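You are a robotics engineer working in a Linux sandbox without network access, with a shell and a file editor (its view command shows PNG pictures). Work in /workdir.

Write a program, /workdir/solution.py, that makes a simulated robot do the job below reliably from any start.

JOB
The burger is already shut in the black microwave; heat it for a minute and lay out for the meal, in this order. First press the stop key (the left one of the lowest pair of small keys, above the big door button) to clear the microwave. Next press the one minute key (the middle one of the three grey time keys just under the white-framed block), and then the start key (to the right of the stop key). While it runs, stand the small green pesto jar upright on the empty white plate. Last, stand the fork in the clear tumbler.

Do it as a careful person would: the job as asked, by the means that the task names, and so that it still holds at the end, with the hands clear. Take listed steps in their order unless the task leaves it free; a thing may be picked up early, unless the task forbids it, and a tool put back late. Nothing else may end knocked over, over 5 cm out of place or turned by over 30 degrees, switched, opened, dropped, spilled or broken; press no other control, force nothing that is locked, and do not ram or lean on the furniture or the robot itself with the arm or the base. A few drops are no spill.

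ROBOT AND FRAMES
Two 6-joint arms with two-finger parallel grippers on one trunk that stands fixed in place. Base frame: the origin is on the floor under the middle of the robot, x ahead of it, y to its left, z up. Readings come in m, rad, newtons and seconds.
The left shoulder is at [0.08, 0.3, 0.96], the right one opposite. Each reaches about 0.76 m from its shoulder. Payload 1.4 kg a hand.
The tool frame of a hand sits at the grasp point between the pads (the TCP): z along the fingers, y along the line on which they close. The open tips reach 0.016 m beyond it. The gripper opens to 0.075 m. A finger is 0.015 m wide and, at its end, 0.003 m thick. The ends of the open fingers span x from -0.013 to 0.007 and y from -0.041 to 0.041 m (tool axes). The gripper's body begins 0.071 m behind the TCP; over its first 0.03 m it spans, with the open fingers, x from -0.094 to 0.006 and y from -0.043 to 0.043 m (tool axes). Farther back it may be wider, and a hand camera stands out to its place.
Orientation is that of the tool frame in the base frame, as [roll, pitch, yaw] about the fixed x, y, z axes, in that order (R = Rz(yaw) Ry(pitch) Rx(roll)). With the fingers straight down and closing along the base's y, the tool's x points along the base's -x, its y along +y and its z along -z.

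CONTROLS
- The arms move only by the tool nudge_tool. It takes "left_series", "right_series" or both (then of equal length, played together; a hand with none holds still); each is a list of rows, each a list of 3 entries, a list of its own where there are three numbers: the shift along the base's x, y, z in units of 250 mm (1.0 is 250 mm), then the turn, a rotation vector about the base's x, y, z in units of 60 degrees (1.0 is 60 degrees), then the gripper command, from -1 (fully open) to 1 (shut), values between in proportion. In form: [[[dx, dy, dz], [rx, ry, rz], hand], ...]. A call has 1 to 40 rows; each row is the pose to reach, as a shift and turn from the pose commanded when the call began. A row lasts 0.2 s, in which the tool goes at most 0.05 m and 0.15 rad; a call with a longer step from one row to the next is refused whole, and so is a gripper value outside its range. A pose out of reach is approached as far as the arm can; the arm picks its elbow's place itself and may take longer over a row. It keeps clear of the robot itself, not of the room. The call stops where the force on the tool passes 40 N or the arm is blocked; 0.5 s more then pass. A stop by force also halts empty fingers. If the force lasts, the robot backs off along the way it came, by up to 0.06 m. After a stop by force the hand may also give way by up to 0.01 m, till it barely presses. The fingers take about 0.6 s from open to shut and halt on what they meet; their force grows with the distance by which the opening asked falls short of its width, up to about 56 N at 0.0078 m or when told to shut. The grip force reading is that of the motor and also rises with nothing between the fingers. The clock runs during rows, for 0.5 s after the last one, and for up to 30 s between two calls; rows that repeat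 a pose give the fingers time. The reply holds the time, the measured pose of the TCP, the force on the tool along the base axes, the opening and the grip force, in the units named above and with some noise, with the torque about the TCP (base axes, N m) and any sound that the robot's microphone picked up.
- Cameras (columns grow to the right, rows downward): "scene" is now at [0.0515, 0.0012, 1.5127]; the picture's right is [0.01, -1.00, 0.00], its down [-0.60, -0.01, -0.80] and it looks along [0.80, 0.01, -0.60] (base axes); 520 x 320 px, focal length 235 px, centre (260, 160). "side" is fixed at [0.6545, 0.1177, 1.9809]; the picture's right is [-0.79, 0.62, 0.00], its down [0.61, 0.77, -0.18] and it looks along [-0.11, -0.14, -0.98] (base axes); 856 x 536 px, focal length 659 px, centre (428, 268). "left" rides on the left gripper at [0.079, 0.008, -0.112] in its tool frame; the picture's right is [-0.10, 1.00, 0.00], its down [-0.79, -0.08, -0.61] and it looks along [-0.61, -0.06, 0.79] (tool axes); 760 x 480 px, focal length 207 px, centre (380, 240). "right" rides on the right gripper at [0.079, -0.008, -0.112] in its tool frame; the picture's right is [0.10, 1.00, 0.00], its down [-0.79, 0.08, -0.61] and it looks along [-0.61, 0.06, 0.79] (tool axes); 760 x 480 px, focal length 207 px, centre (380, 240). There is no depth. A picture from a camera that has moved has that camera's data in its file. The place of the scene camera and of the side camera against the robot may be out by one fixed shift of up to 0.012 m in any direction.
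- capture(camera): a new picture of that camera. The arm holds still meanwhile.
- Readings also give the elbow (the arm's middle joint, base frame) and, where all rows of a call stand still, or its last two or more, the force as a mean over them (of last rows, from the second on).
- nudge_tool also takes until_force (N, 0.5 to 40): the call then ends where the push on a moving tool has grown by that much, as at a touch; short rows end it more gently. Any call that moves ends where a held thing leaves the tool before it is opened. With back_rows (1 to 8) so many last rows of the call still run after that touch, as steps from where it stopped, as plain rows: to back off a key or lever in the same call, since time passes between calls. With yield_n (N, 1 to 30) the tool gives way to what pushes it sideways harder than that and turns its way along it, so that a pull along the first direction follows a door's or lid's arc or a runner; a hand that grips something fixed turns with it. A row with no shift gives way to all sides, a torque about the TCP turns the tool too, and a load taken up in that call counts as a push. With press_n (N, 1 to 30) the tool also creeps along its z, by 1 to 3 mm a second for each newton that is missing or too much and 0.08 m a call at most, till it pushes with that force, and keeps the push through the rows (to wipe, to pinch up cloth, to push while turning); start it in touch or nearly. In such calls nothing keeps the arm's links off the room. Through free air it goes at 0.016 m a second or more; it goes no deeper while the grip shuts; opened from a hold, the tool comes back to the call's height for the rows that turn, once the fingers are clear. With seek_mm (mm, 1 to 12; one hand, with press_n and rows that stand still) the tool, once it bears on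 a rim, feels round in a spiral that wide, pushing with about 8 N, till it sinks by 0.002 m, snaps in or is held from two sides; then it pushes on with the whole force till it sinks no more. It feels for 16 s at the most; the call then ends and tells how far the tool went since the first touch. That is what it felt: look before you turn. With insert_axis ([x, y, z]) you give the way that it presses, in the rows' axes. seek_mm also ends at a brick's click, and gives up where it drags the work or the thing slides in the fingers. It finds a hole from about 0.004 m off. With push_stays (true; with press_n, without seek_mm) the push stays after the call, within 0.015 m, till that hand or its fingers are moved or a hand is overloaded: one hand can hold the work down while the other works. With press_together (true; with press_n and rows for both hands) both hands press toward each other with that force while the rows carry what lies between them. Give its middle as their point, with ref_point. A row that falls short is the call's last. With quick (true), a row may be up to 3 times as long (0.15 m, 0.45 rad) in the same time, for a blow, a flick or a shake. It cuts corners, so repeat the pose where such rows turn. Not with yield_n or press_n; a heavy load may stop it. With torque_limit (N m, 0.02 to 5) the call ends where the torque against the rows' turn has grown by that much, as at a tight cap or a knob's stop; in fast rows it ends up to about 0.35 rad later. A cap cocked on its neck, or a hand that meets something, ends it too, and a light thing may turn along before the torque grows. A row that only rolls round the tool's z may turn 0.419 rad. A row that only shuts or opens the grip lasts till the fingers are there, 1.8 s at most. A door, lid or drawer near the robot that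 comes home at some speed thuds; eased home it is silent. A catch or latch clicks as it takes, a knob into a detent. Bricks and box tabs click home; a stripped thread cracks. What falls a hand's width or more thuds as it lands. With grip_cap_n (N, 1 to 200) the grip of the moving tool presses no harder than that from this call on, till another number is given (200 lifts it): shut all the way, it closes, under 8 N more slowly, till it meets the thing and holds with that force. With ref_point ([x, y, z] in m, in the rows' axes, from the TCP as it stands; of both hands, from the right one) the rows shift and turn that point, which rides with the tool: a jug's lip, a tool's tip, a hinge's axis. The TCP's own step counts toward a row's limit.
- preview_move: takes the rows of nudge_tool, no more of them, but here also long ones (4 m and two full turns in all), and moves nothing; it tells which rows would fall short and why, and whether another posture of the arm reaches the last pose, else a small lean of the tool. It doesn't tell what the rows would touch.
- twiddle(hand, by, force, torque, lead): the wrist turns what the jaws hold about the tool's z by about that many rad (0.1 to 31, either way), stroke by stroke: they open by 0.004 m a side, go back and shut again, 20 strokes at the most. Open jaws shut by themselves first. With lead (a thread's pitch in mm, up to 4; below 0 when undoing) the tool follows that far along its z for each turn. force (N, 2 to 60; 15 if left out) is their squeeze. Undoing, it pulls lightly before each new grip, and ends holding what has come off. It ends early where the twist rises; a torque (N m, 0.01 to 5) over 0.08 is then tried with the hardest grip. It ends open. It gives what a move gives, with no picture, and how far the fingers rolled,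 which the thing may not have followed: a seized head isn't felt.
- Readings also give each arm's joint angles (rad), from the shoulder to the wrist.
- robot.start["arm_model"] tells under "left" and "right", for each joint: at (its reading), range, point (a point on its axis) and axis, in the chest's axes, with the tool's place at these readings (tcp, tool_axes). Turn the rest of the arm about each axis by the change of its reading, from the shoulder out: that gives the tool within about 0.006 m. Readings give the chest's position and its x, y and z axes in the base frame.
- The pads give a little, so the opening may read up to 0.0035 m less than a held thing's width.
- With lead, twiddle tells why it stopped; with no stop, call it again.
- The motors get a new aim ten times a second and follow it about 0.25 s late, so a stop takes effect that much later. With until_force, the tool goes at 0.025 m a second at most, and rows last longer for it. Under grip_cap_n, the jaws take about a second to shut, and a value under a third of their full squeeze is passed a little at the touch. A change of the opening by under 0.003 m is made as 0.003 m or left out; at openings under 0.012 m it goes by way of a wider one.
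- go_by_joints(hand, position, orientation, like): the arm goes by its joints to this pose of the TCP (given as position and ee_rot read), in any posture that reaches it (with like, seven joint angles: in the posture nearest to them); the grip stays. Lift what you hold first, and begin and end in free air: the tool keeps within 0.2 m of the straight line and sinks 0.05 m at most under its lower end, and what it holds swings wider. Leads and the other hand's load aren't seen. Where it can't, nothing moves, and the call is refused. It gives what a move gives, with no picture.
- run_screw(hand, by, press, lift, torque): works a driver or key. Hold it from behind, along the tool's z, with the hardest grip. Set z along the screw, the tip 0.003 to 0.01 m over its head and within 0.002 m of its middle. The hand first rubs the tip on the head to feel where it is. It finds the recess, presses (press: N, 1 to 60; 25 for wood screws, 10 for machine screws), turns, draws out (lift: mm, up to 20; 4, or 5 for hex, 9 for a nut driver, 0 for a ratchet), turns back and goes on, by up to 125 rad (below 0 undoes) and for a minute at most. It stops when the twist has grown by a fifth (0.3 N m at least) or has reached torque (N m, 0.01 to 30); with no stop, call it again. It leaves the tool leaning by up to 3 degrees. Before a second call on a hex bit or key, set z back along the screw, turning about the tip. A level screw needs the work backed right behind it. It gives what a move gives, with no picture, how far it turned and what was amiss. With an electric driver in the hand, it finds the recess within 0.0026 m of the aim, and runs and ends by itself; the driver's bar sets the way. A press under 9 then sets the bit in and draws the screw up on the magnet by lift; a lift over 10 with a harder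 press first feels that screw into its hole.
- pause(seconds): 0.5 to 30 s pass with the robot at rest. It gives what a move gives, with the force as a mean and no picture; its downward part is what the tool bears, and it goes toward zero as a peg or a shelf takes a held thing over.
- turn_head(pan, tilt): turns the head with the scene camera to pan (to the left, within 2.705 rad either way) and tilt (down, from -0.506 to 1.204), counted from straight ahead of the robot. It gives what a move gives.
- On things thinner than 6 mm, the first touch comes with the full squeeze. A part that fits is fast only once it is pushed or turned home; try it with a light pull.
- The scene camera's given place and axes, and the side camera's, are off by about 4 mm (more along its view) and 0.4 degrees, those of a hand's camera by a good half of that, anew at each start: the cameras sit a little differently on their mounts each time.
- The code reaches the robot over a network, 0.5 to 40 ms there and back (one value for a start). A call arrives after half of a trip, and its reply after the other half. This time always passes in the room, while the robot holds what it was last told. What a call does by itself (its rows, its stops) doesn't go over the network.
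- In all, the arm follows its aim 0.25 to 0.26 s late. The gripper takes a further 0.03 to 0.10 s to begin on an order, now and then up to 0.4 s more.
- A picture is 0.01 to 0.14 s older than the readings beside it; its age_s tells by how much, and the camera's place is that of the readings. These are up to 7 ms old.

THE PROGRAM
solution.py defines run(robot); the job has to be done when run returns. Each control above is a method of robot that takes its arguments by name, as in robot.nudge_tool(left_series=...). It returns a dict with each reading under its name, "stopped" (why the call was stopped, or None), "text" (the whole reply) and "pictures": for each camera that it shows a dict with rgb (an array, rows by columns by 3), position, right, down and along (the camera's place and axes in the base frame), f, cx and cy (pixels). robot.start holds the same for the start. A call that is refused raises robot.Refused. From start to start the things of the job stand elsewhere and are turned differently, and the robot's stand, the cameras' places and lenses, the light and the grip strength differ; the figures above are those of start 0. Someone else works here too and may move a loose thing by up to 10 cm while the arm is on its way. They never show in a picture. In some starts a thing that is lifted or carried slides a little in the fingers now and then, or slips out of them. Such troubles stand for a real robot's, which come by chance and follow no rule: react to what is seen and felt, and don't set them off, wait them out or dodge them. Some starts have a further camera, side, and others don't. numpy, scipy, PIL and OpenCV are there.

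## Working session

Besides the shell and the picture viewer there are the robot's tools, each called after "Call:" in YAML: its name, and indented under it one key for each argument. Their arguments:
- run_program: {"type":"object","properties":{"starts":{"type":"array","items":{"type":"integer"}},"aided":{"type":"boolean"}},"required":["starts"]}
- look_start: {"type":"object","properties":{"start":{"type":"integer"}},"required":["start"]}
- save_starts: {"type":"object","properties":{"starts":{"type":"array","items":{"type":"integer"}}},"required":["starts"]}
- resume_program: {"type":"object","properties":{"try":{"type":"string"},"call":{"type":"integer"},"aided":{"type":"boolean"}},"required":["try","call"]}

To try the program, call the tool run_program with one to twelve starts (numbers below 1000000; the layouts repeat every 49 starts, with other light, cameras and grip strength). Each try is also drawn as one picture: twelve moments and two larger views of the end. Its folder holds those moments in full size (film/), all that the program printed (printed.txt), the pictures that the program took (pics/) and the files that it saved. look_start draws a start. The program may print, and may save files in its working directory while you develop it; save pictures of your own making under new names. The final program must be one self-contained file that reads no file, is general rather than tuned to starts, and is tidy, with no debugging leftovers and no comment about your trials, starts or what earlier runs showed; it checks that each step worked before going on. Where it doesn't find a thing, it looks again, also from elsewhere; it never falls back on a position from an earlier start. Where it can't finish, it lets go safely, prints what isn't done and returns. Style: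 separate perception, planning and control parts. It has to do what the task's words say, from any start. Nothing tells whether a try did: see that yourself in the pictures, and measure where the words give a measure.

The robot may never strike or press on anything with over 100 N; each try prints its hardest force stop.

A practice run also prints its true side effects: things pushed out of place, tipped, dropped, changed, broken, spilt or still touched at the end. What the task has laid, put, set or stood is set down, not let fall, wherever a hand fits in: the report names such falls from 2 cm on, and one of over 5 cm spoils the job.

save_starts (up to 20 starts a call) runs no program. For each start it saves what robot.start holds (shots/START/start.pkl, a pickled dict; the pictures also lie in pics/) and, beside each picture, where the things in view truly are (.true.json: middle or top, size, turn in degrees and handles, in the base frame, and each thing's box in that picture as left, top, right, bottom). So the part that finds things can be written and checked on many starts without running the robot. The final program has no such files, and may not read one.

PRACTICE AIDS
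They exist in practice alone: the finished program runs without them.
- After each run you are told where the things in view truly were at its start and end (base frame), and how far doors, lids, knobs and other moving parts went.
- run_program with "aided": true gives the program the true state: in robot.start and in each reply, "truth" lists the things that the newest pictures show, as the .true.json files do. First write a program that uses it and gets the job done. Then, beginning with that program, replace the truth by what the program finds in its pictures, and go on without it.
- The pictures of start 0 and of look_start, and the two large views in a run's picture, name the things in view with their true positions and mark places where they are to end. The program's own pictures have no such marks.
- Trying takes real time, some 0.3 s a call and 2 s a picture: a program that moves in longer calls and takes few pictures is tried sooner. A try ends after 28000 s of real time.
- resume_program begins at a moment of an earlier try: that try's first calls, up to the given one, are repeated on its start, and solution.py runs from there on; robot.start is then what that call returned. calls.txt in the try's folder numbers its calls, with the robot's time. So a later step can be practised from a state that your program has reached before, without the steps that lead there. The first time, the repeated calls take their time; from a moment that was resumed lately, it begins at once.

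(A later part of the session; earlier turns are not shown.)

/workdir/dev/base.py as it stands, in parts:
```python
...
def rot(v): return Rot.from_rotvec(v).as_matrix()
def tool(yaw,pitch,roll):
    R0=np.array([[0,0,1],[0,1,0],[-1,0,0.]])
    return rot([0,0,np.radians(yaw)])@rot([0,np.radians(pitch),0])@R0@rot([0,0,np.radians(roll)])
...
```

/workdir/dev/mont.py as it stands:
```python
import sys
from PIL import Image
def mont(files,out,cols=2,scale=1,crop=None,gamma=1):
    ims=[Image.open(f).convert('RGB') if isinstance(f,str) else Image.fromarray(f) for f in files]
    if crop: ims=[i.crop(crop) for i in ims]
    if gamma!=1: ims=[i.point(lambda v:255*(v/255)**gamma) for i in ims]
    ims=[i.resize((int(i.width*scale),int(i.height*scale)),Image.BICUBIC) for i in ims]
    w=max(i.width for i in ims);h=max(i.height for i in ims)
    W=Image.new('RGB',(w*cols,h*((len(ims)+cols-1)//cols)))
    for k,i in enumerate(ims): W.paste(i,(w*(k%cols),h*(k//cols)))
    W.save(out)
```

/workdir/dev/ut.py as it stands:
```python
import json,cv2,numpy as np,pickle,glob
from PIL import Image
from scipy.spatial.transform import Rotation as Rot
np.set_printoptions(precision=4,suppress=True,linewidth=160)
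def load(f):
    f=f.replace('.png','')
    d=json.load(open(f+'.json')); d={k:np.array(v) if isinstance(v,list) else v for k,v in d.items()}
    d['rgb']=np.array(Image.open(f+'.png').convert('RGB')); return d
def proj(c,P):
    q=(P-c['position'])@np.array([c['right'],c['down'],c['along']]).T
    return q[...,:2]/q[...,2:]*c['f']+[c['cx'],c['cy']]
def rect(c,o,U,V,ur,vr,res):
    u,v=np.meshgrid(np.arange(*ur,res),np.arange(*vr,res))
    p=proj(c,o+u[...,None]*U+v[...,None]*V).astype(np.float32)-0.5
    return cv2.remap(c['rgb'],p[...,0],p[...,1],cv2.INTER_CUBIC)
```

```bash
cd /workdir/runs/005_start0; head -82 printed.txt | cut -c1-170; ls pics | grep png
```

```text
1.4  right pos [ 299.3 -302.3 1017.7] err [-0.7 -2.3 -2.3] ang [-0.   0.7  0. ] F [-3.9, -0.5, -3.5] w 0.0 None []
3.5  right pos [ 449.8 -248.8 1144.1] err [-0.2  1.2 -5.9] ang [-0.3  1.2  0.2] F [-2.1, -1.4, -4.3] w 0.0 None []
6.2  right pos [ 664.2 -270.7 1080.6] err [-2.7 -1.9 -0.9] ang [-0.   0.3  0.1] F [0.9, 0.0, 0.4] w 0.0 None []
7.2 pause right pos [ 664.3 -270.7 1080.3] err [-2.6 -1.9 -1.2] ang [-0.   0.3  0.1] F [-3.1, -0.9, 0.2] w 0.0 None []
8.3 pause right pos [ 664.4 -270.7 1080.3] err [-2.5 -1.9 -1.2] ang [-0.   0.3  0.1] F [-3.5, -0.6, -0.7] w 0.0 None []
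9.3 pause right pos [ 664.4 -270.6 1080.3] err [-2.5 -1.8 -1.2] ang [-0.   0.3  0.1] F [-4.3, -1.0, -0.4] w 0.0 None []
cap right 
10.5  right pos [ 752.6 -293.4 1059.1] err [-0.7  0.6  7.6] ang [ 0.3 -1.  -0.1] F [-13.5, 0.4, -2.8] w 0.0 None []
11.5 pause right pos [ 752.7 -293.3 1059.5] err [-0.6  0.7  8. ] ang [ 0.3 -1.1 -0.1] F [-8.4, -0.2, -1.4] w 0.0 None []
12.5 pause right pos [ 752.7 -293.4 1059.5] err [-0.6  0.6  8. ] ang [ 0.3 -1.1 -0.1] F [-7.3, 0.2, -1.1] w 0.0 None []
13.5 pause right pos [ 752.7 -293.4 1059.5] err [-0.6  0.6  8. ] ang [ 0.3 -1.1 -0.1] F [-7.3, -0.4, -1.3] w 0.0 None []
14.5 pause right pos [ 752.8 -293.5 1059.6] err [-0.5  0.5  8.1] ang [ 0.3 -1.1 -0.1] F [-7.2, 0.3, -1.5] w 0.0 None []
cap right 
15.9 [0. 0. 1.] right pos [ 752.5 -293.5 1059. ] err [-0.8  0.5  5.5] ang [ 0.3 -0.8 -0.2] F [-7.0, 0.2, -1.5] w 0.0 None []
17.2 [0. 0. 1.] right pos [ 752.8 -293.6 1061.4] err [-0.5  0.4  5.9] ang [ 0.3 -1.  -0.2] F [-5.3, -0.7, -0.2] w 0.0 None []
18.5 [0. 0. 1.] right pos [ 752.6 -293.6 1061.5] err [-0.7  0.4  4. ] ang [ 0.3 -0.8 -0.2] F [-7.2, -0.5, -1.9] w 0.0 None []
19.8 [-0. -0. -1.] right pos [ 752.5 -293.6 1061.4] err [-0.8  0.4  5.9] ang [ 0.3 -0.8 -0.2] F [-1.8, -0.1, 0.4] w 0.0 None []
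21.1 [-0. -0. -1.] right pos [ 752.5 -293.8 1061.3] err [-0.8  0.2  7.8] ang [ 0.3 -0.8 -0.2] F [-0.8, 0.8, 1.4] w 0.0 None []
22.4 [-0. -0. -1.] right pos [ 752.7 -293.5 1060.1] err [-0.6  0.5  8.6] ang [ 0.3 -0.8 -0.2] F [0.5, -0.4, 2.3] w 0.0 None []
23.7 [-0. -0. -1.] right pos [ 752.3 -293.1 1058.3] err [-1.   0.9  8.8] ang [ 0.4 -0.7 -0.1] F [1.1, 0.0, 0.5] w 0.0 None []
25.0 [-0. -0. -1.] right pos [ 752.6 -293.7 1055.5] err [-0.7  0.3  8. ] ang [ 0.3 -0.6 -0.1] F [-3.2, 0.2, 1.4] w 0.0 None []
26.4 [-0. -0. -1.] right pos [ 752.7 -293.6 1053.9] err [-0.6  0.4  8.4] ang [ 0.3 -0.8 -0.2] F [0.0, 0.7, 1.8] w 0.0 None []
27.6 [0. 0. 1.] right pos [ 752.8 -293.9 1053.9] err [-0.5  0.1  6.4] ang [ 0.3 -0.8 -0.2] F [-1.7, 0.2, 1.6] w 0.0 None []
29.0 [0. 0. 1.] right pos [ 752.8 -293.6 1054. ] err [-0.5  0.4  4.5] ang [ 0.3 -0.8 -0.2] F [-4.0, 0.8, -1.2] w 0.0 None []
30.3 [0. 0. 1.] right pos [ 752.7 -293.3 1054.7] err [-0.6  0.7  3.2] ang [ 0.3 -0.5 -0.1] F [-5.7, 0.2, -1.5] w 0.0 None []
31.6 [-0.3 -1.   0. ] right pos [ 752.7 -294.2 1054.7] err [0.  1.7 3.2] ang [ 0.3 -0.5 -0.1] F [-0.7, -0.5, -0.4] w 0.0 None []
32.9 [-0.3 -1.   0. ] right pos [ 752.5 -295.9 1054.6] err [0.4 1.9 3.1] ang [ 0.3 -0.5 -0.1] F [0.1, 0.1, -0.2] w 0.0 None []
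34.2 [-0.3 -1.   0. ] right pos [ 752.4 -298.7 1053. ] err [0.8 1.  1.5] ang [ 0.3 -0.3 -0.1] F [3.6, 1.1, 1.1] w 0.0 None []
35.5 [ 0.3  1.  -0. ] right pos [ 752.3 -297.7 1052.8] err [0.2 0.1 1.3] ang [ 0.3 -0.3 -0.1] F [-0.1, -0.3, 0.4] w 0.0 None []
36.8 [ 0.3  1.  -0. ] right pos [ 752.4 -296.5 1052.9] err [-0.3 -0.6  1.4] ang [ 0.3 -0.3 -0. ] F [0.0, -0.5, -0.2] w 0.0 None []
38.1 [ 0.3  1.  -0. ] right pos [ 752.5 -295.7 1052.8] err [-0.8 -1.7  1.3] ang [ 0.2 -0.3  0.1] F [-4.6, -0.4, -1.0] w 0.0 None []
39.5 n right pos [ 755.8 -295.9 1058.5] err [-1.3 -0.8  7. ] ang [ 0.4 -0.9  0.1] F [-8.0, -1.1, -1.6] w 0.0 None []
40.8 n right pos [ 759.2 -297.1 1058.8] err [-1.7 -0.9  7.3] ang [ 0.4 -0.9 -0.1] F [-8.1, -0.5, -1.6] w 0.0 None []
42.1 n right pos [ 763.  -297.6 1058.2] err [-1.8 -0.3  6.7] ang [ 0.4 -0.9 -0.1] F [-8.2, 0.0, -1.3] w 0.0 None []
43.4 n right pos [ 766.7 -298.  1058.1] err [-1.9  0.4  6.6] ang [ 0.3 -1.  -0.2] F [-8.7, -0.4, -1.5] w 0.0 None []
44.7 n right pos [ 770.2 -298.3 1058.1] err [-2.3  1.3  6.6] ang [ 0.3 -1.  -0.2] F [-8.0, -0.2, -1.8] w 0.0 None []
46.0 -n right pos [ 769.1 -297.5 1050.8] err [ 0.5  0.9 -0.7] ang [ 0.3 -0.3 -0.1] F [3.9, 0.5, 0.3] w 0.0 None []
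47.3 -n right pos [ 766.1 -296.6 1037.7] err [  1.3   0.7 -13.8] ang [ 0.2  1.3 -0.1] F [8.9, 0.8, 0.1] w 0.0 None []
48.6 -n right pos [ 761.6 -296.8 1041.4] err [  0.7  -0.6 -10.1] ang [ 0.3  0.9 -0. ] F [7.1, 0.0, 0.4] w 0.0 None []
49.9 -n right pos [ 757.7 -295.6 1039.7] err [  0.6  -0.5 -11.8] ang [ 0.2  1.  -0. ] F [8.1, 0.3, 1.1] w 0.0 None []
51.2 -n right pos [ 754.6 -295.3 1040.6] err [  1.3  -1.3 -10.9] ang [0.2 1.  0.1] F [7.7, -0.3, 0.7] w 0.0 None []
52.9 stop right pos [ 762.9 -276.1  991.8] err [-1.2  0.3 10.3] ang [ 0.1 -0.7  0.4] F [0.1, -0.3, 1.6] w 0.0 None []
55.0  right pos [ 776.2 -278.5  988.9] err [-0.3  1.5  7.4] ang [ 0.2 -1.   0.1] F [-7.9, -1.2, -0.6] w 0.0 None []
56.5 corr right pos [ 776.7 -279.   982.3] err [0.2 2.5 8.3] ang [ 0.1 -0.7  0.1] F [0.7, 0.6, 1.1] w 0.0 None []
cap right stop
57.5 in right pos [ 778.2 -280.2  979.4] err [-1.2  2.2  5.4] ang [ 0.2 -0.6 -0. ] F [-8.2, 0.3, -0.1] w 0.0 None []
58.4 in right pos [ 781.4 -281.2  981.9] err [-0.9  2.   7.9] ang [ 0.2 -0.9 -0.1] F [-8.5, 0.6, -0.2] w 0.0 None []
59.3 in right pos [ 783.5 -281.2  981.3] err [-1.7  2.8  7.3] ang [ 0.2 -0.9 -0.1] F [-8.4, -0.1, -0.1] w 0.0 None []
60.2 in right pos [ 786.8 -282.4  982.2] err [-1.3  2.5  8.2] ang [ 0.2 -0.9 -0.1] F [-8.5, -0.3, 0.2] w 0.0 None []
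61.1 in right pos [ 788.4 -282.   978.2] err [-2.5  3.7  4.2] ang [ 0.3 -0.2  0.2] F [-10.9, -0.7, -0.8] w 0.0 None ['heard: click']
62.0 in right pos [ 789.5 -280.2  972.7] err [-4.3  6.4 -1.3] ang [0.3 0.8 0.9] F [-11.3, -0.1, 0.7] w 0.0 None ['heard: click']
62.9 in right pos [ 791.1 -276.3  964.2] err [-5.6 11.1 -9.8] ang [0.3 2.5 1.6] F [-13.2, 0.5, -0.1] w 0.0 None []
63.9 in right pos [ 792.5 -273.4  961.5] err [ -7.1  14.8 -12.5] ang [0.3 3.5 2.5] F [-14.5, 1.6, 0.4] w 0.0 None []
cap right stop pressed
cap side 
64.9 out right pos [ 767.1 -277.4  964. ] err [  1.1   1.  -10. ] ang [-0.   1.   0.4] F [14.3, -0.2, -1.4] w 0.0 None []
cap right stop after
66.6 min right pos [ 759.1 -291.4 1040.4] err [  1.    4.  -11.1] ang [ 0.3  0.6 -0.1] F [-0.5, 0.8, -2.1] w 0.0 None []
68.7  right pos [ 769.6 -296.8 1058. ] err [-0.9  2.2  6.5] ang [ 0.4 -1.  -0.1] F [-7.5, -0.8, -1.9] w 0.0 None []
70.2 corr right pos [ 770.1 -299.3 1055.9] err [-0.4  1.9 11. ] ang [ 0.4 -1.  -0.2] F [-1.1, 0.9, 1.2] w 0.0 None []
cap right min
71.2 in right pos [ 772.  -299.2 1048.7] err [-1.4  2.9  3.8] ang [ 0.4 -0.5 -0.1] F [-8.1, 0.3, -0.8] w 0.0 None []
72.1 in right pos [ 775.5 -300.5 1053.2] err [-0.8  2.4  8.3] ang [ 0.4 -1.1 -0.2] F [-9.0, 0.0, -2.5] w 0.0 None []
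73.0 in right pos [ 777.6 -300.6 1051.1] err [-1.6  3.1  6.2] ang [ 0.4 -0.9 -0.2] F [-8.6, 0.2, -1.5] w 0.0 None []
73.9 in right pos [ 780.9 -301.6 1053.2] err [-1.2  3.   8.3] ang [ 0.4 -1.  -0.1] F [-3.5, 0.4, 0.1] w 0.0 None []
74.8 in right pos [ 782.9 -301.4 1050.6] err [-2.   4.   5.7] ang [ 0.3 -0.3  0.2] F [-9.3, -0.1, -0.5] w 0.0 None ['heard: click']
75.8 in right pos [ 784.3 -299.9 1047.7] err [-3.5  6.4  2.8] ang [0.4 0.6 0.8] F [-12.0, 1.0, -1.7] w 0.0 None []
76.7 in right pos [ 785.4 -297.9 1044.5] err [-5.3  9.2 -0.4] ang [0.4 1.7 1.6] F [-11.2, 0.5, -1.3] w 0.0 None []
77.6 in right pos [ 785.9 -296.3 1040.3] err [-7.7 11.6 -4.6] ang [0.2 2.9 1.9] F [-13.3, 1.2, -0.5] w 0.0 None ['heard: click']
cap right min pressed
cap side 
78.5 out right pos [ 761.6 -296.6 1033.7] err [  1.6   1.5 -11.2] ang [0.  1.1 0.4] F [12.0, 0.1, 1.5] w 0.0 None []
cap right min after
80.3 start right pos [ 754.1 -311.   989.6] err [1.  3.4 7.1] ang [ 0.2 -0.9 -0.1] F [2.2, 1.4, 1.0] w 0.0 None []
82.4  right pos [ 764.7 -313.6  988.8] err [-0.8  4.4  6.3] ang [ 0.3 -0.9 -0.1] F [-8.1, 1.4, 0.8] w 0.0 None []
83.9 corr right pos [ 765.2 -318.2  986.9] err [-0.3  4.2 10.8] ang [ 0.3 -0.9 -0.1] F [-3.4, 0.7, 0.8] w 0.0 None []
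cap right start
84.8 in right pos [ 767.8 -318.4  985.1] err [-0.6  4.9  9. ] ang [ 0.3 -1.   0. ] F [-8.7, 1.5, 0.9] w 0.0 None []
85.7 in right pos [ 771.  -318.6  986.4] err [-0.3  5.5 10.3] ang [ 0.2 -1.2  0. ] F [-8.2, 0.5, 1.2] w 0.0 None []
86.6 in right pos [ 774.4 -319.4  987.1] err [ 0.2  5.5 11. ] ang [ 0.2 -1.3 -0.1] F [-8.9, 1.7, 0.5] w 0.0 None []
87.5 in right pos [ 776.6 -320.1  986. ] err [-0.5  5.7  9.9] ang [ 0.1 -1.1  0. ] F [-8.7, 0.3, 1.1] w 0.0 None []
88.5 in right pos [ 778.6 -319.2  986.9] err [-1.3  7.4 10.8] ang [ 0.3 -0.8  0.4] F [-11.9, 0.8, 0.7] w 0.0 None []
000_left.png
000_right.png
000_scene.png
000_side.png
008_right.png
015_right.png
055_right.png
065_right.png
066_side.png
068_right.png
073_right.png
084_right.png
085_side.png
087_right.png
092_right.png
102_right.png
103_side.png
105_right.png
108_right.png
113_right.png
```

```bash
cd /workdir/dev; python3 - <<'E'
from ut import *
from mont import mont
P='../runs/005_start0/pics/'
o=np.array([0.796,-0.308,1.046]);U=np.array([-.28,-.96,0]);V=np.array([0,0,-1.])
ims=[rect(load(P+x+'_right'),o,U,V,(-.06,.06),(-.12,.12),0.0004) for x in ['015','055','065','068','073','084','087','092','102','105','108','113']]
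mont(ims,'../m1.png',cols=6,gamma=0.7,scale=0.85)
mont([P+'092_right.png',P+'103_side.png'],'../m2.png',gamma=0.7)
E
```

```text
(no output)
```

View /workdir/m1.png

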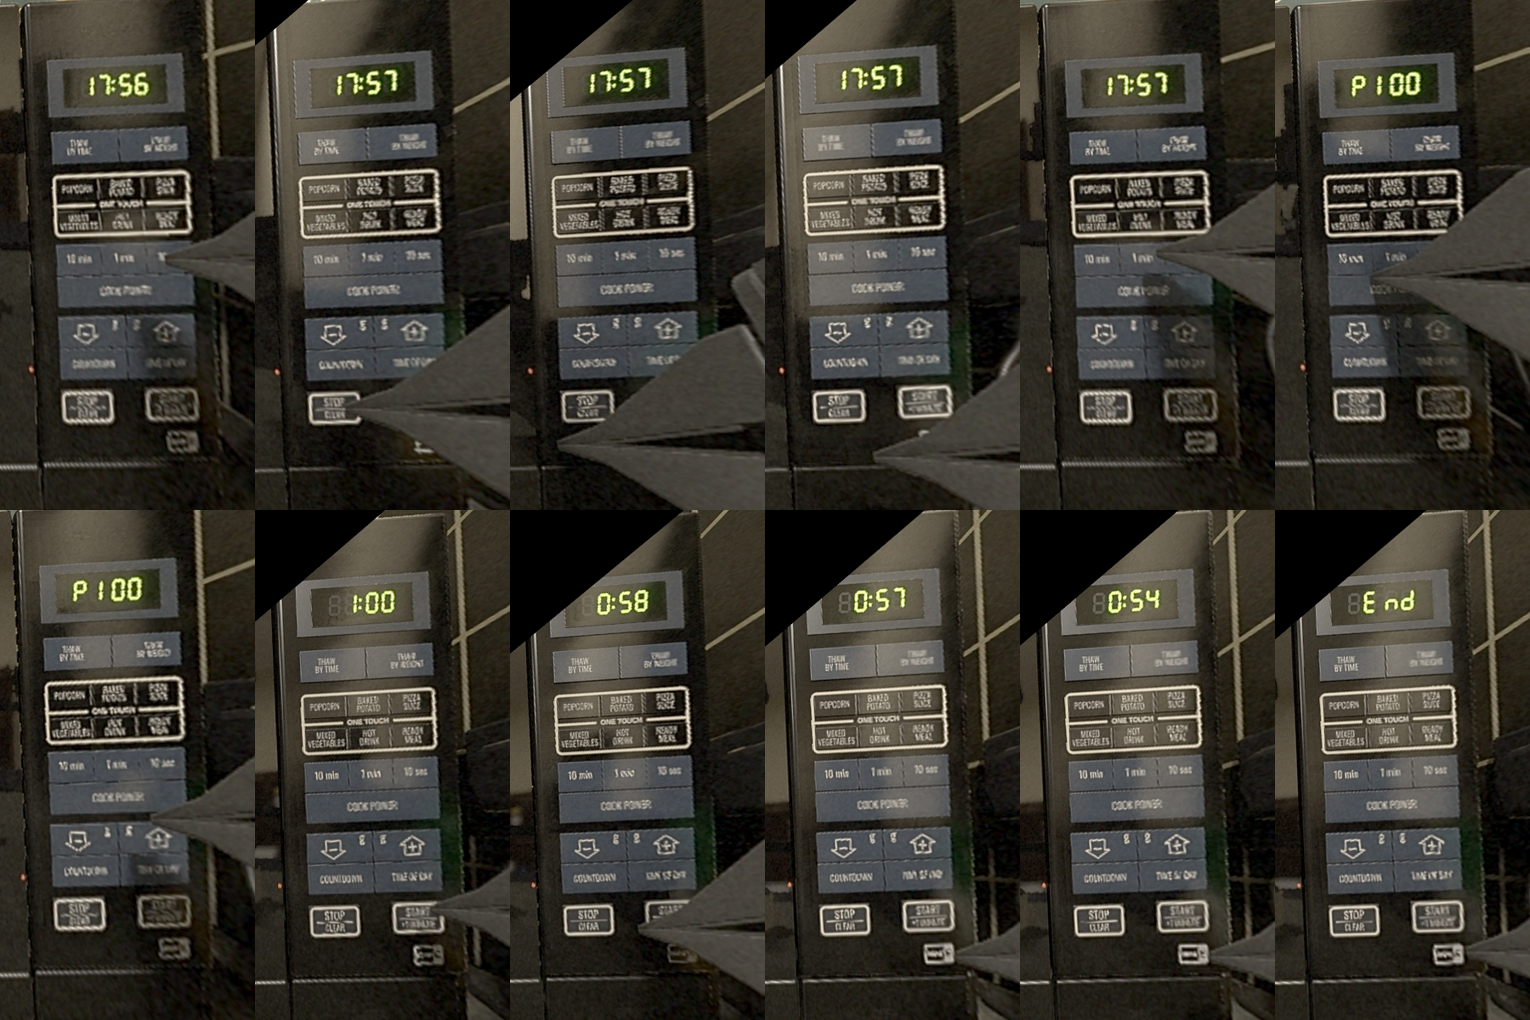

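View /workdir/m2.png

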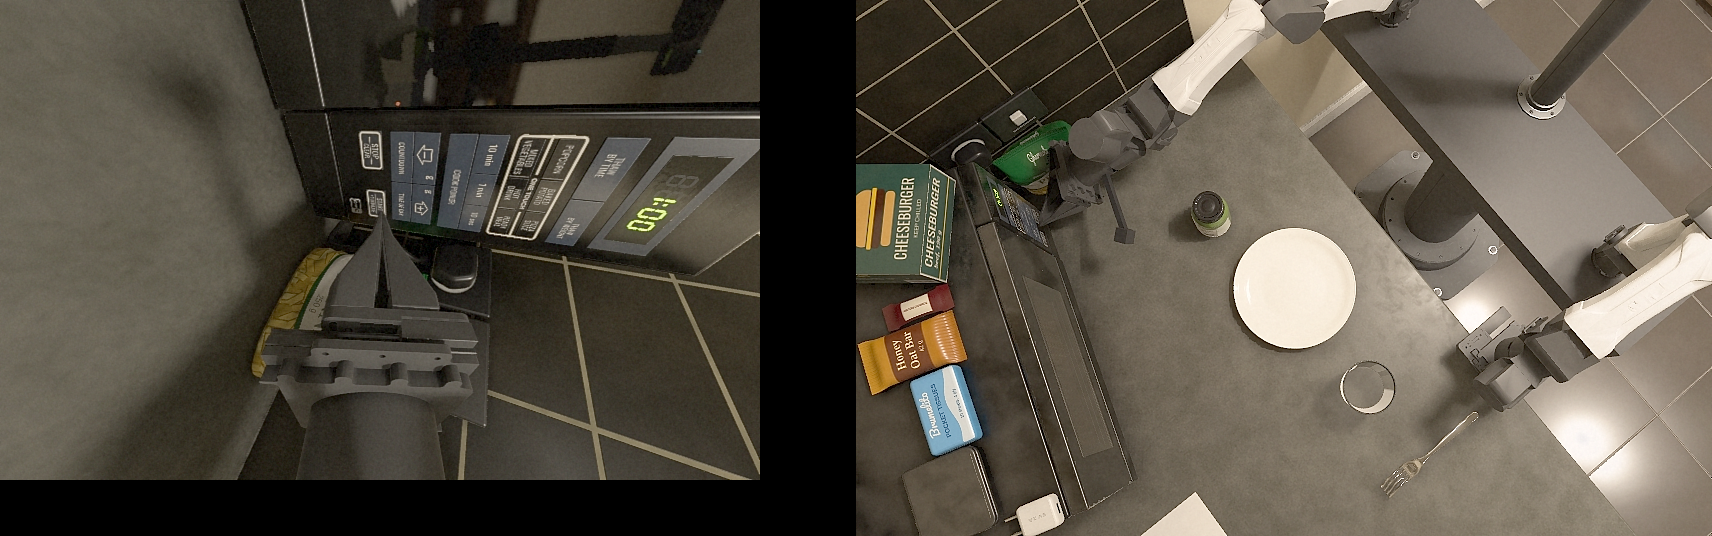

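```bash
cd /workdir/dev
cat > kin.py <<'E'
import numpy as np, pickle
from scipy.spatial.transform import Rotation as Rot
from base import tool, rot
class Kin:
    J=[0,1,3,4,5,6]
    def __init__(s,start,hand):
        m=start['arm_model'][hand];J=s.J
        s.at=np.array(m['at'])[J]; s.rng=np.array(m['range'])[J]
        c=np.array(start['chest position'])
        s.pt=np.array(m['point'])[J]+c; s.ax=np.array(m['axis'])[J]; s.ax/=np.linalg.norm(s.ax,axis=1)[:,None]
        s.tcp=np.array(m['tcp'])+c; s.R=Rot.from_matrix(np.array(m['tool_axes']).T).as_matrix()
    def fk(s,q):
        q=np.atleast_2d(q);n=len(q)
        R=np.tile(np.eye(3),(n,1,1));t=np.zeros((n,3));P=[];A=[]
        for i in range(6):
            P.append(R@s.pt[i]+t);A.append(R@s.ax[i])
            R=R@rot(np.outer(q[:,i]-s.at[i],s.ax[i]))
            t=P[-1]-R@s.pt[i]
        return R@s.tcp+t,R@s.R,np.stack(P,1),np.stack(A,1)
    def ik(s,p,R):
        p=np.atleast_2d(p);R=np.broadcast_to(R,(len(p),3,3))
        q=np.tile([0,.3,1.6,.3,1.57,0],(len(p),1))
        for it in range(40):
            a,B,P,A=s.fk(q)
            e=np.c_[p-a,0.2*Rot.from_matrix(R@B.transpose(0,2,1)).as_rotvec()]
            Jt=np.concatenate([np.cross(A,a[:,None]-P),0.2*A],2)
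            d=np.linalg.solve(Jt@Jt.transpose(0,2,1)+1e-4*np.eye(6),Jt@e[...,None])[...,0]
            q=np.clip(q+d/np.maximum(1,np.abs(d).max(1,keepdims=True)/.5),s.rng[:,0],s.rng[:,1])
        return q,np.linalg.norm(e,axis=1)
E
python3 - <<'E'
from kin import *
import time
np.set_printoptions(precision=3,suppress=True,linewidth=170)
d=pickle.load(open('../shots/0/start.pkl','rb'))
k=Kin(d,'right')
L=pickle.load(open('../runs/005_start0/log.pkl','rb'))
for tag,c,r,last in L[:4]:
    q=np.array(last['right_joint angles'])[k.J]; print(k.fk(q)[0]-last['right_position'])
rs=np.arange(0.1,0.8,0.01)
for z in (0.95,1.0):
  for pitch in (15,20,25,30,35,40,45,50,60,70):
    q,e=k.ik(np.c_[0.06+rs,rs*0-.3,rs*0+z],tool(0,pitch,0))
    ok=(e<1e-3)&(q[:,2]>0.5); print('jar z',z,pitch,rs[ok].min().round(2),rs[ok].max().round(2),q[ok][0],q[ok][-1])
k=Kin(d,'left')
for z in (0.918,0.96,1.0,1.05,1.1):
  for pitch in (90,80,70,60):
    o=[]
    for roll in (0,45,90,110):
      q,e=k.ik(np.c_[0.06+rs,rs*0+.3,rs*0+z],tool(0,pitch,roll))
      ok=(e<1e-3)&(q[:,2]>0.4)&(q[:,3]<1.5); o.append((float(rs[ok].min().round(2)),float(rs[ok].max().round(2))) if ok.any() else None)
    print('fork z',z,pitch,o)
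E
```

```text
[[-0. -0.  0.]]
[[-0.  0.  0.]]
[[-0.    -0.     0.001]]
[[-0.  0. -0.]]
jar z 0.95 15 0.22 0.74 [-0.    -1.478  3.006  0.304  1.571 -0.   ] [ 0.     1.212  0.592  0.029  1.571 -0.   ]
jar z 0.95 20 0.2 0.72 [-0.    -1.508  2.924  0.504  1.571 -0.   ] [ 0.     1.116  0.705  0.099  1.571 -0.   ]
jar z 0.95 25 0.18 0.71 [-0.    -1.508  2.845  0.67   1.571 -0.   ] [ 0.     1.137  0.593  0.278  1.571 -0.   ]
jar z 0.95 30 0.16 0.69 [-0.    -1.494  2.772  0.816  1.571 -0.   ] [ 0.     1.081  0.634  0.379  1.571 -0.   ]
jar z 0.95 35 0.13 0.67 [-0.    -1.521  2.691  1.011  1.571 -0.   ] [ 0.     1.044  0.642  0.495  1.571 -0.   ]
jar z 0.95 40 0.1 0.65 [-0.001 -1.532  2.614  1.187  1.57  -0.   ] [ 0.     1.024  0.625  0.621  1.571 -0.   ]
jar z 0.95 45 0.1 0.63 [-0.    -1.417  2.588  1.186  1.571 -0.   ] [ 0.     1.018  0.584  0.755  1.571 -0.   ]
jar z 0.95 50 0.1 0.61 [-0.    -1.305  2.56   1.189  1.571 -0.   ] [ 0.     1.027  0.52   0.897  1.571 -0.   ]
jar z 0.95 60 0.1 0.56 [-0.    -1.091  2.501  1.207  1.571 -0.   ] [ 0.     0.951  0.591  1.075  1.571 -0.   ]
jar z 0.95 70 0.1 0.51 [-0.    -0.887  2.44   1.239  1.571 -0.   ] [ 0.     0.894  0.654  1.245  1.571 -0.   ]
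jar z 1.0 15 0.19 0.73 [-0.    -1.533  2.78   0.585  1.571 -0.   ] [ 0.     1.135  0.543  0.155  1.571 -0.   ]
jar z 1.0 20 0.17 0.71 [-0.    -1.518  2.693  0.744  1.571 -0.   ] [ 0.     1.052  0.629  0.239  1.571 -0.   ]
jar z 1.0 25 0.14 0.69 [-0.001 -1.533  2.596  0.945  1.57  -0.   ] [ 0.     0.996  0.664  0.347  1.571 -0.   ]
jar z 1.0 30 0.11 0.67 [ 0.    -1.532  2.501  1.126  1.571  0.   ] [ 0.     0.959  0.665  0.47   1.571 -0.   ]
jar z 1.0 35 0.1 0.65 [ 0.    -1.462  2.447  1.196  1.571  0.   ] [ 0.     0.939  0.639  0.603  1.571 -0.   ]
jar z 1.0 40 0.1 0.63 [-0.001 -1.363  2.414  1.219  1.57  -0.   ] [ 0.     0.936  0.588  0.746  1.571 -0.   ]
jar z 1.0 45 0.1 0.61 [-0.    -1.267  2.38   1.243  1.571 -0.   ] [ 0.     0.951  0.505  0.901  1.571 -0.   ]
jar z 1.0 50 0.1 0.58 [-0.    -1.172  2.346  1.27   1.571 -0.   ] [ 0.     0.862  0.624  0.958  1.571 -0.   ]
jar z 1.0 60 0.1 0.53 [-0.    -0.99   2.281  1.327  1.571 -0.   ] [ 0.     0.816  0.634  1.169  1.571 -0.   ]
jar z 1.0 70 0.1 0.48 [-0.    -0.815  2.219  1.389  1.571 -0.   ] [ 0.     0.774  0.662  1.356  1.571 -0.   ]
fork z 0.918 90 [(0.1, 0.43), (0.1, 0.44), (0.1, 0.47), (0.1, 0.49)]
fork z 0.918 80 [(0.1, 0.49), (0.1, 0.5), (0.1, 0.53), (0.1, 0.55)]
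fork z 0.918 70 [(0.1, 0.53), (0.1, 0.54), (0.1, 0.58), (0.1, 0.59)]
fork z 0.918 60 [(0.1, 0.58), (0.1, 0.59), (0.1, 0.62), (0.1, 0.64)]
fork z 0.96 90 [(0.1, 0.39), (0.1, 0.41), (0.1, 0.44), (0.1, 0.45)]
fork z 0.96 80 [(0.1, 0.46), (0.1, 0.47), (0.1, 0.51), (0.1, 0.52)]
fork z 0.96 70 [(0.1, 0.51), (0.1, 0.52), (0.1, 0.56), (0.1, 0.57)]
fork z 0.96 60 [(0.1, 0.56), (0.1, 0.57), (0.1, 0.6), (0.11, 0.62)]
fork z 1.0 90 [(0.11, 0.33), (0.12, 0.35), (0.15, 0.38), (0.17, 0.39)]
fork z 1.0 80 [(0.1, 0.42), (0.1, 0.44), (0.12, 0.47), (0.13, 0.49)]
fork z 1.0 70 [(0.1, 0.49), (0.1, 0.5), (0.11, 0.54), (0.12, 0.55)]
fork z 1.0 60 [(0.1, 0.53), (0.1, 0.55), (0.11, 0.58), (0.12, 0.6)]
fork z 1.05 90 [None, None, None, None]
fork z 1.05 80 [(0.17, 0.34), (0.18, 0.35), (0.2, 0.4), (0.2, 0.42)]
fork z 1.05 70 [(0.12, 0.44), (0.13, 0.46), (0.14, 0.5), (0.15, 0.52)]
fork z 1.05 60 [(0.1, 0.5), (0.11, 0.51), (0.13, 0.55), (0.14, 0.57)]
fork z 1.1 90 [None, None, None, None]
fork z 1.1 80 [None, None, None, None]
fork z 1.1 70 [(0.22, 0.34), (0.22, 0.36), (0.22, 0.42), (0.22, 0.45)]
fork z 1.1 60 [(0.14, 0.45), (0.15, 0.47), (0.16, 0.51), (0.17, 0.53)]
```

```bash
cd /workdir/dev; python3 - <<'E'
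import pickle,numpy as np
seen=set()
for s in range(49):
    d=pickle.load(open(f'../shots/{s}/start.pkl','rb'))
    for h in ('left','right'):
        key=(h,)+tuple(np.round(d[h+'_position'],1))
        if key not in seen:
            seen.add(key); print(s,h,d[h+'_position'],d[h+'_ee_rot'],d[h+'_joint angles'],d['chest position'])
E
cat > core.py <<'E'
import numpy as np, pickle, time, cv2
from scipy.spatial.transform import Rotation, Slerp
np.set_printoptions(precision=3,suppress=True,linewidth=170)
UP=np.array([0,0,1.])
def turn(v): return Rotation.from_rotvec(v).as_matrix()
def turn_between(a,b): return Rotation.from_matrix(b@np.swapaxes(a,-1,-2)).as_rotvec()
def tool(yaw,pitch,roll=0):
    return Rotation.from_euler('ZYZ',[yaw,90+pitch,roll],degrees=True).as_matrix()
class Kin:
    J=[0,1,3,4,5,6]
    def __init__(s,start,hand):
        m=start['arm_model'][hand];J=s.J
        s.at=np.array(m['at'])[J]; s.rng=np.array(m['range'])[J]
        c=np.array(start['chest position'])
        s.pt=np.array(m['point'])[J]+c; s.ax=np.array(m['axis'])[J]; s.ax/=np.linalg.norm(s.ax,axis=1)[:,None]
        s.tcp=np.array(m['tcp'])+c; s.R=Rotation.from_matrix(np.array(m['tool_axes']).T).as_matrix()
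    def fk(s,q):
        q=np.atleast_2d(q);n=len(q)
        R=np.tile(np.eye(3),(n,1,1));t=np.zeros((n,3));P=[];A=[]
        for i in range(6):
            P.append(R@s.pt[i]+t);A.append(R@s.ax[i])
            R=R@turn(np.outer(q[:,i]-s.at[i],s.ax[i]))
            t=P[-1]-R@s.pt[i]
        return R@s.tcp+t,R@s.R,np.stack(P,1),np.stack(A,1)
    def ik(s,p,R):
        p=np.atleast_2d(p);R=np.broadcast_to(R,(len(p),3,3))
        q=np.tile([0,.3,1.6,.3,1.57,0],(len(p),1))
        for it in range(30):
            a,B,P,A=s.fk(q)
            e=np.c_[p-a,0.2*turn_between(B,R)]
            Jt=np.concatenate([np.cross(A,a[:,None]-P),0.2*A],2)
            d=np.linalg.solve(Jt@Jt.transpose(0,2,1)+1e-4*np.eye(6),Jt@e[...,None])[...,0]
            q=np.clip(q+d/np.maximum(1,np.abs(d).max(1,keepdims=True)/.5),s.rng[:,0],s.rng[:,1])
        return q,(np.linalg.norm(e,axis=1)<1e-3)&(q[:,2]>.4)
    def heading(s,p): return np.degrees(np.arctan2(p[1]-s.pt[0][1],p[0]-s.pt[0][0]))
class B:
    def __init__(s,robot):
        s.r=robot; s.last=robot.start; s.log=[]; s.calls=[]
        s.k={h:Kin(s.base(robot),h) for h in ('left','right')}
        s.g={h:-1 for h in s.k}
        s.cmd={h:s.pose(h) for h in s.k}
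    def base(s,robot): return robot.start
    def pose(s,h):
        return np.array(s.last[h+'_position']),Rotation.from_euler('xyz',s.last[h+'_ee_rot']).as_matrix()
    def line(s,h,p,R=None,step=0.045):
        p0,R0=s.cmd[h]; R=R0 if R is None else R; p=np.array(p)
        w=turn_between(R0,R); n=int(max(1,np.ceil(np.linalg.norm(p-p0)/step),np.ceil(np.linalg.norm(w)/.14)))
        return [(p0+(p-p0)*t,turn(w*t)@R0) for t in np.arange(1,n+1)/n]
    def swing(s,h,p,R):
        k=s.k[h]; q,ok=k.ik([s.cmd[h][0],p],np.array([s.cmd[h][1],R]))
        if not ok[1]: print('UNREACHABLE',h,p)
        for n in range(1,60):
            P,Rs=k.fk(np.linspace(q[0],q[1],n+1))[:2]; P[0],Rs[0]=s.cmd[h]
            if np.linalg.norm(np.diff(P,axis=0),axis=1).max()<.048 and np.linalg.norm(turn_between(Rs[:-1],Rs[1:]),axis=1).max()<.145: break
        return list(zip(P[1:],Rs[1:]))
    def play(s,tag='',hold=0,kw={},**paths):
        n=max(map(len,paths.values()))+hold; a={}
        for h,P in paths.items():
            P=P+[P[-1]]*(n-len(P)); p0,R0=s.cmd[h]
            a[h+'_series']=[[list((p-p0)/.25),list(turn_between(R0,R)/np.radians(60)),s.g[h]] for p,R in P]
            s.cmd[h]=P[-1]
        s.last=s.r.nudge_tool(**a,**kw)
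        extra=[l for l in s.last['text'].split('\n') if not l.startswith(('left_','right_','chest','head','clock','right joints','left joints'))]
        for h in paths:
            a,A=s.pose(h); p,R=s.cmd[h]
            print('%.1f'%s.last['clock'],tag,h,a,'err',((a-p)*1000).round(1),np.degrees(turn_between(R,A)).round(1),'F',s.last[h+'_wrist_force'],'w',s.last[h+'_gripper_width'],s.last[h+'_grasp_force'],s.last['stopped'],extra)
            if s.last['stopped']: s.cmd[h]=s.pose(h)
        return s.last
    def cap(s,c,tag=''):
        r=s.r.capture(camera=c); s.log.append(dict(tag=tag,cam=c,pic=r['pictures'][c],truth=r.get('truth'),last={k:v for k,v in s.last.items() if k not in('pictures','truth')})); return r
    def save(s): pickle.dump(s.log,open('log.pkl','wb'))
E
python3 -c "
import core,base,numpy as np
print(np.abs(core.tool(-20,30,50)-base.tool(-20,30,50)).max())"
cat core.py > ../solution.py; cat >> ../solution.py <<'E'
def run(robot):
    b=B(robot); T={}
    def upd(r):
        for x in r['truth']: T[x['name']]=x
    upd(robot.start)
    b.play(**{h:b.line(h,np.r_[b.cmd[h][0][:2],max(1.025,b.cmd[h][0][2])]) for h in b.k})
    b.g['right']=1
    b.play('park',left=b.swing('left',[.16,.58,1.15],tool(70,40)),right=b.swing('right',[.36,-.3,1.18],tool(0,25)))
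    robot.turn_head(pan=0,tilt=0.8)
    upd(b.cap('scene','survey')); upd(b.cap('right','park'))
    robot.turn_head(pan=0.4,tilt=0.85)
    upd(b.cap('scene','surveyL'))
    robot.turn_head(pan=-0.4,tilt=0.55)
    upd(b.cap('scene','surveyR'))
    robot.turn_head(pan=0,tilt=0.8)
    n=np.array([.96,-.28,0]); u=np.array([-.28,-.96,0])
    if 'one min key' in T: o=np.array(T['one min key']['handles'][0])
    else: o=np.array(T['pasta bag']['centre'])+[.082,.101,.084]
    R=tool(-32,20,95); tip=.016*R[:,2]; h='right'
    b.play('look',right=b.swing(h,o-.13*n+.04*UP-tip,R),hold=1); b.cap(h,'panel far')
    b.play('look',right=b.line(h,o-.03*n-.008*UP-tip,R),hold=1); b.cap(h,'panel min')
    b.play('look',right=b.line(h,o-.03*n+.0187*u-.075*UP-tip,R),hold=1); b.cap(h,'panel start');b.cap('scene','panel start')
    b.play('look',right=b.line(h,o-.04*n+.04*UP-tip,R))
    jar=np.r_[T['green pesto jar']['centre'][:2],.95]; R=tool(b.k[h].heading(jar),35); back=-R[:,2]
    b.g[h]=-1
    b.play('jar',right=b.swing(h,jar+.1*back+.1*UP,R))
    b.play('jar',right=b.line(h,jar+.11*back,R),hold=1); b.cap(h,'jar far')
    b.play('jar',right=b.line(h,jar+.06*back,R),hold=1); b.cap(h,'jar near'); b.cap('scene','jar near')
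    b.play('jar',right=b.line(h,jar+.12*back+.06*UP,R))
    tu=np.array(T['tumbler']['centre']); a=np.degrees(np.arctan2(tu[1]+.3,tu[0]-.06)); d=np.array([np.cos(np.radians(a)),np.sin(np.radians(a)),0])
    b.play('watch',right=b.swing(h,np.r_[tu[:2],1.1]-.22*d,tool(a,45)),hold=1); b.cap(h,'tumbler watch')
    b.play('park',right=b.swing('right',[.36,-.3,1.18],tool(0,25)))
    h='left'; k=b.k[h]
    b.g[h]=0
    b.play('lsurvey',left=b.swing(h,[.36,.27,1.1],tool(-6,65)),hold=1); b.cap(h,'left survey')
    f=np.array(T['fork']['centre']); fy=T['fork']['yaw']; hd=k.heading(f); roll=(hd-fy+90)%180-90
    for pitch in range(85,40,-5):
        R=tool(hd,pitch,roll); p=np.r_[f[:2],1.025]
        if k.ik(p,R)[1][0]: break
    b.play('hover',left=b.swing(h,p,R),hold=1); b.cap(h,'fork hover')
    R=tool(k.heading(tu),45); p=np.r_[tu[:2],1.0]-.11*R[:,2]
    b.play('hover',left=b.line(h,b.cmd[h][0]+[-.03,0,.02]))
    b.play('tumbler',left=b.swing(h,p,R),hold=1); b.cap(h,'tumbler left')
    R=tool(k.heading(tu),20); p=np.r_[tu[:2],1.14]
    b.play('tumbler',left=b.swing(h,p,R),hold=1); b.cap('scene','over tumbler')
    b.save()
E
```

```text
0 left [0.3045, 0.2983, 0.8883] [-3.136, -0.003, 3.135] [0.003, 0.133, 0.0, 2.056, 0.956, 1.566, -0.003] [-0.0002, -0.0, 0.9599]
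0 right [0.306, -0.3026, 0.8845] [-3.135, 0.004, 3.142] [-0.005, 0.138, 0.0, 2.065, 0.935, 1.578, -0.005] [-0.0002, -0.0, 0.9599]
3 right [0.2924, -0.378, 0.8842] [-3.135, 0.001, -3.133] [-0.269, 0.127, 0.0, 2.079, 0.932, 1.578, -0.278] [0.0, 0.0001, 0.96]
4 left [0.2996, 0.246, 1.0339] [3.136, 0.009, -3.141] [0.192, 0.075, 0.0, 1.531, 1.529, 1.578, 0.192] [0.0001, -0.0001, 0.9602]
4 right [0.4965, -0.2991, 1.0343] [3.137, 0.497, -3.136] [0.0, 0.37, 0.0, 1.199, 1.077, 1.564, -0.003] [0.0001, -0.0001, 0.9602]
6 right [0.299, -0.2465, 0.8841] [-3.135, 0.002, 3.141] [0.192, 0.134, 0.0, 2.072, 0.934, 1.578, 0.19] [-0.0001, 0.0001, 0.96]
13 left [0.306, 0.2998, 1.0329] [-3.135, 0.002, 3.142] [-0.003, 0.086, 0.0, 1.527, 1.529, 1.564, -0.003] [0.0, -0.0001, 0.96]
16 left [0.237, 0.4634, 1.0346] [3.129, 0.0, -3.138] [-0.632, 0.024, 0.0, 1.585, 1.527, 1.581, -0.627] [0.0001, -0.0001, 0.96]
17 right [0.2382, -0.4615, 1.0346] [-3.14, 0.007, 3.138] [-0.632, 0.023, 0.0, 1.583, 1.527, 1.569, -0.628] [-0.0001, 0.0, 0.9599]
38 left [0.3002, 0.2461, 0.8856] [3.14, 0.009, -3.14] [0.19, 0.129, 0.0, 2.07, 0.934, 1.574, 0.192] [-0.0, -0.0, 0.96]
2.220446049250313e-16
```

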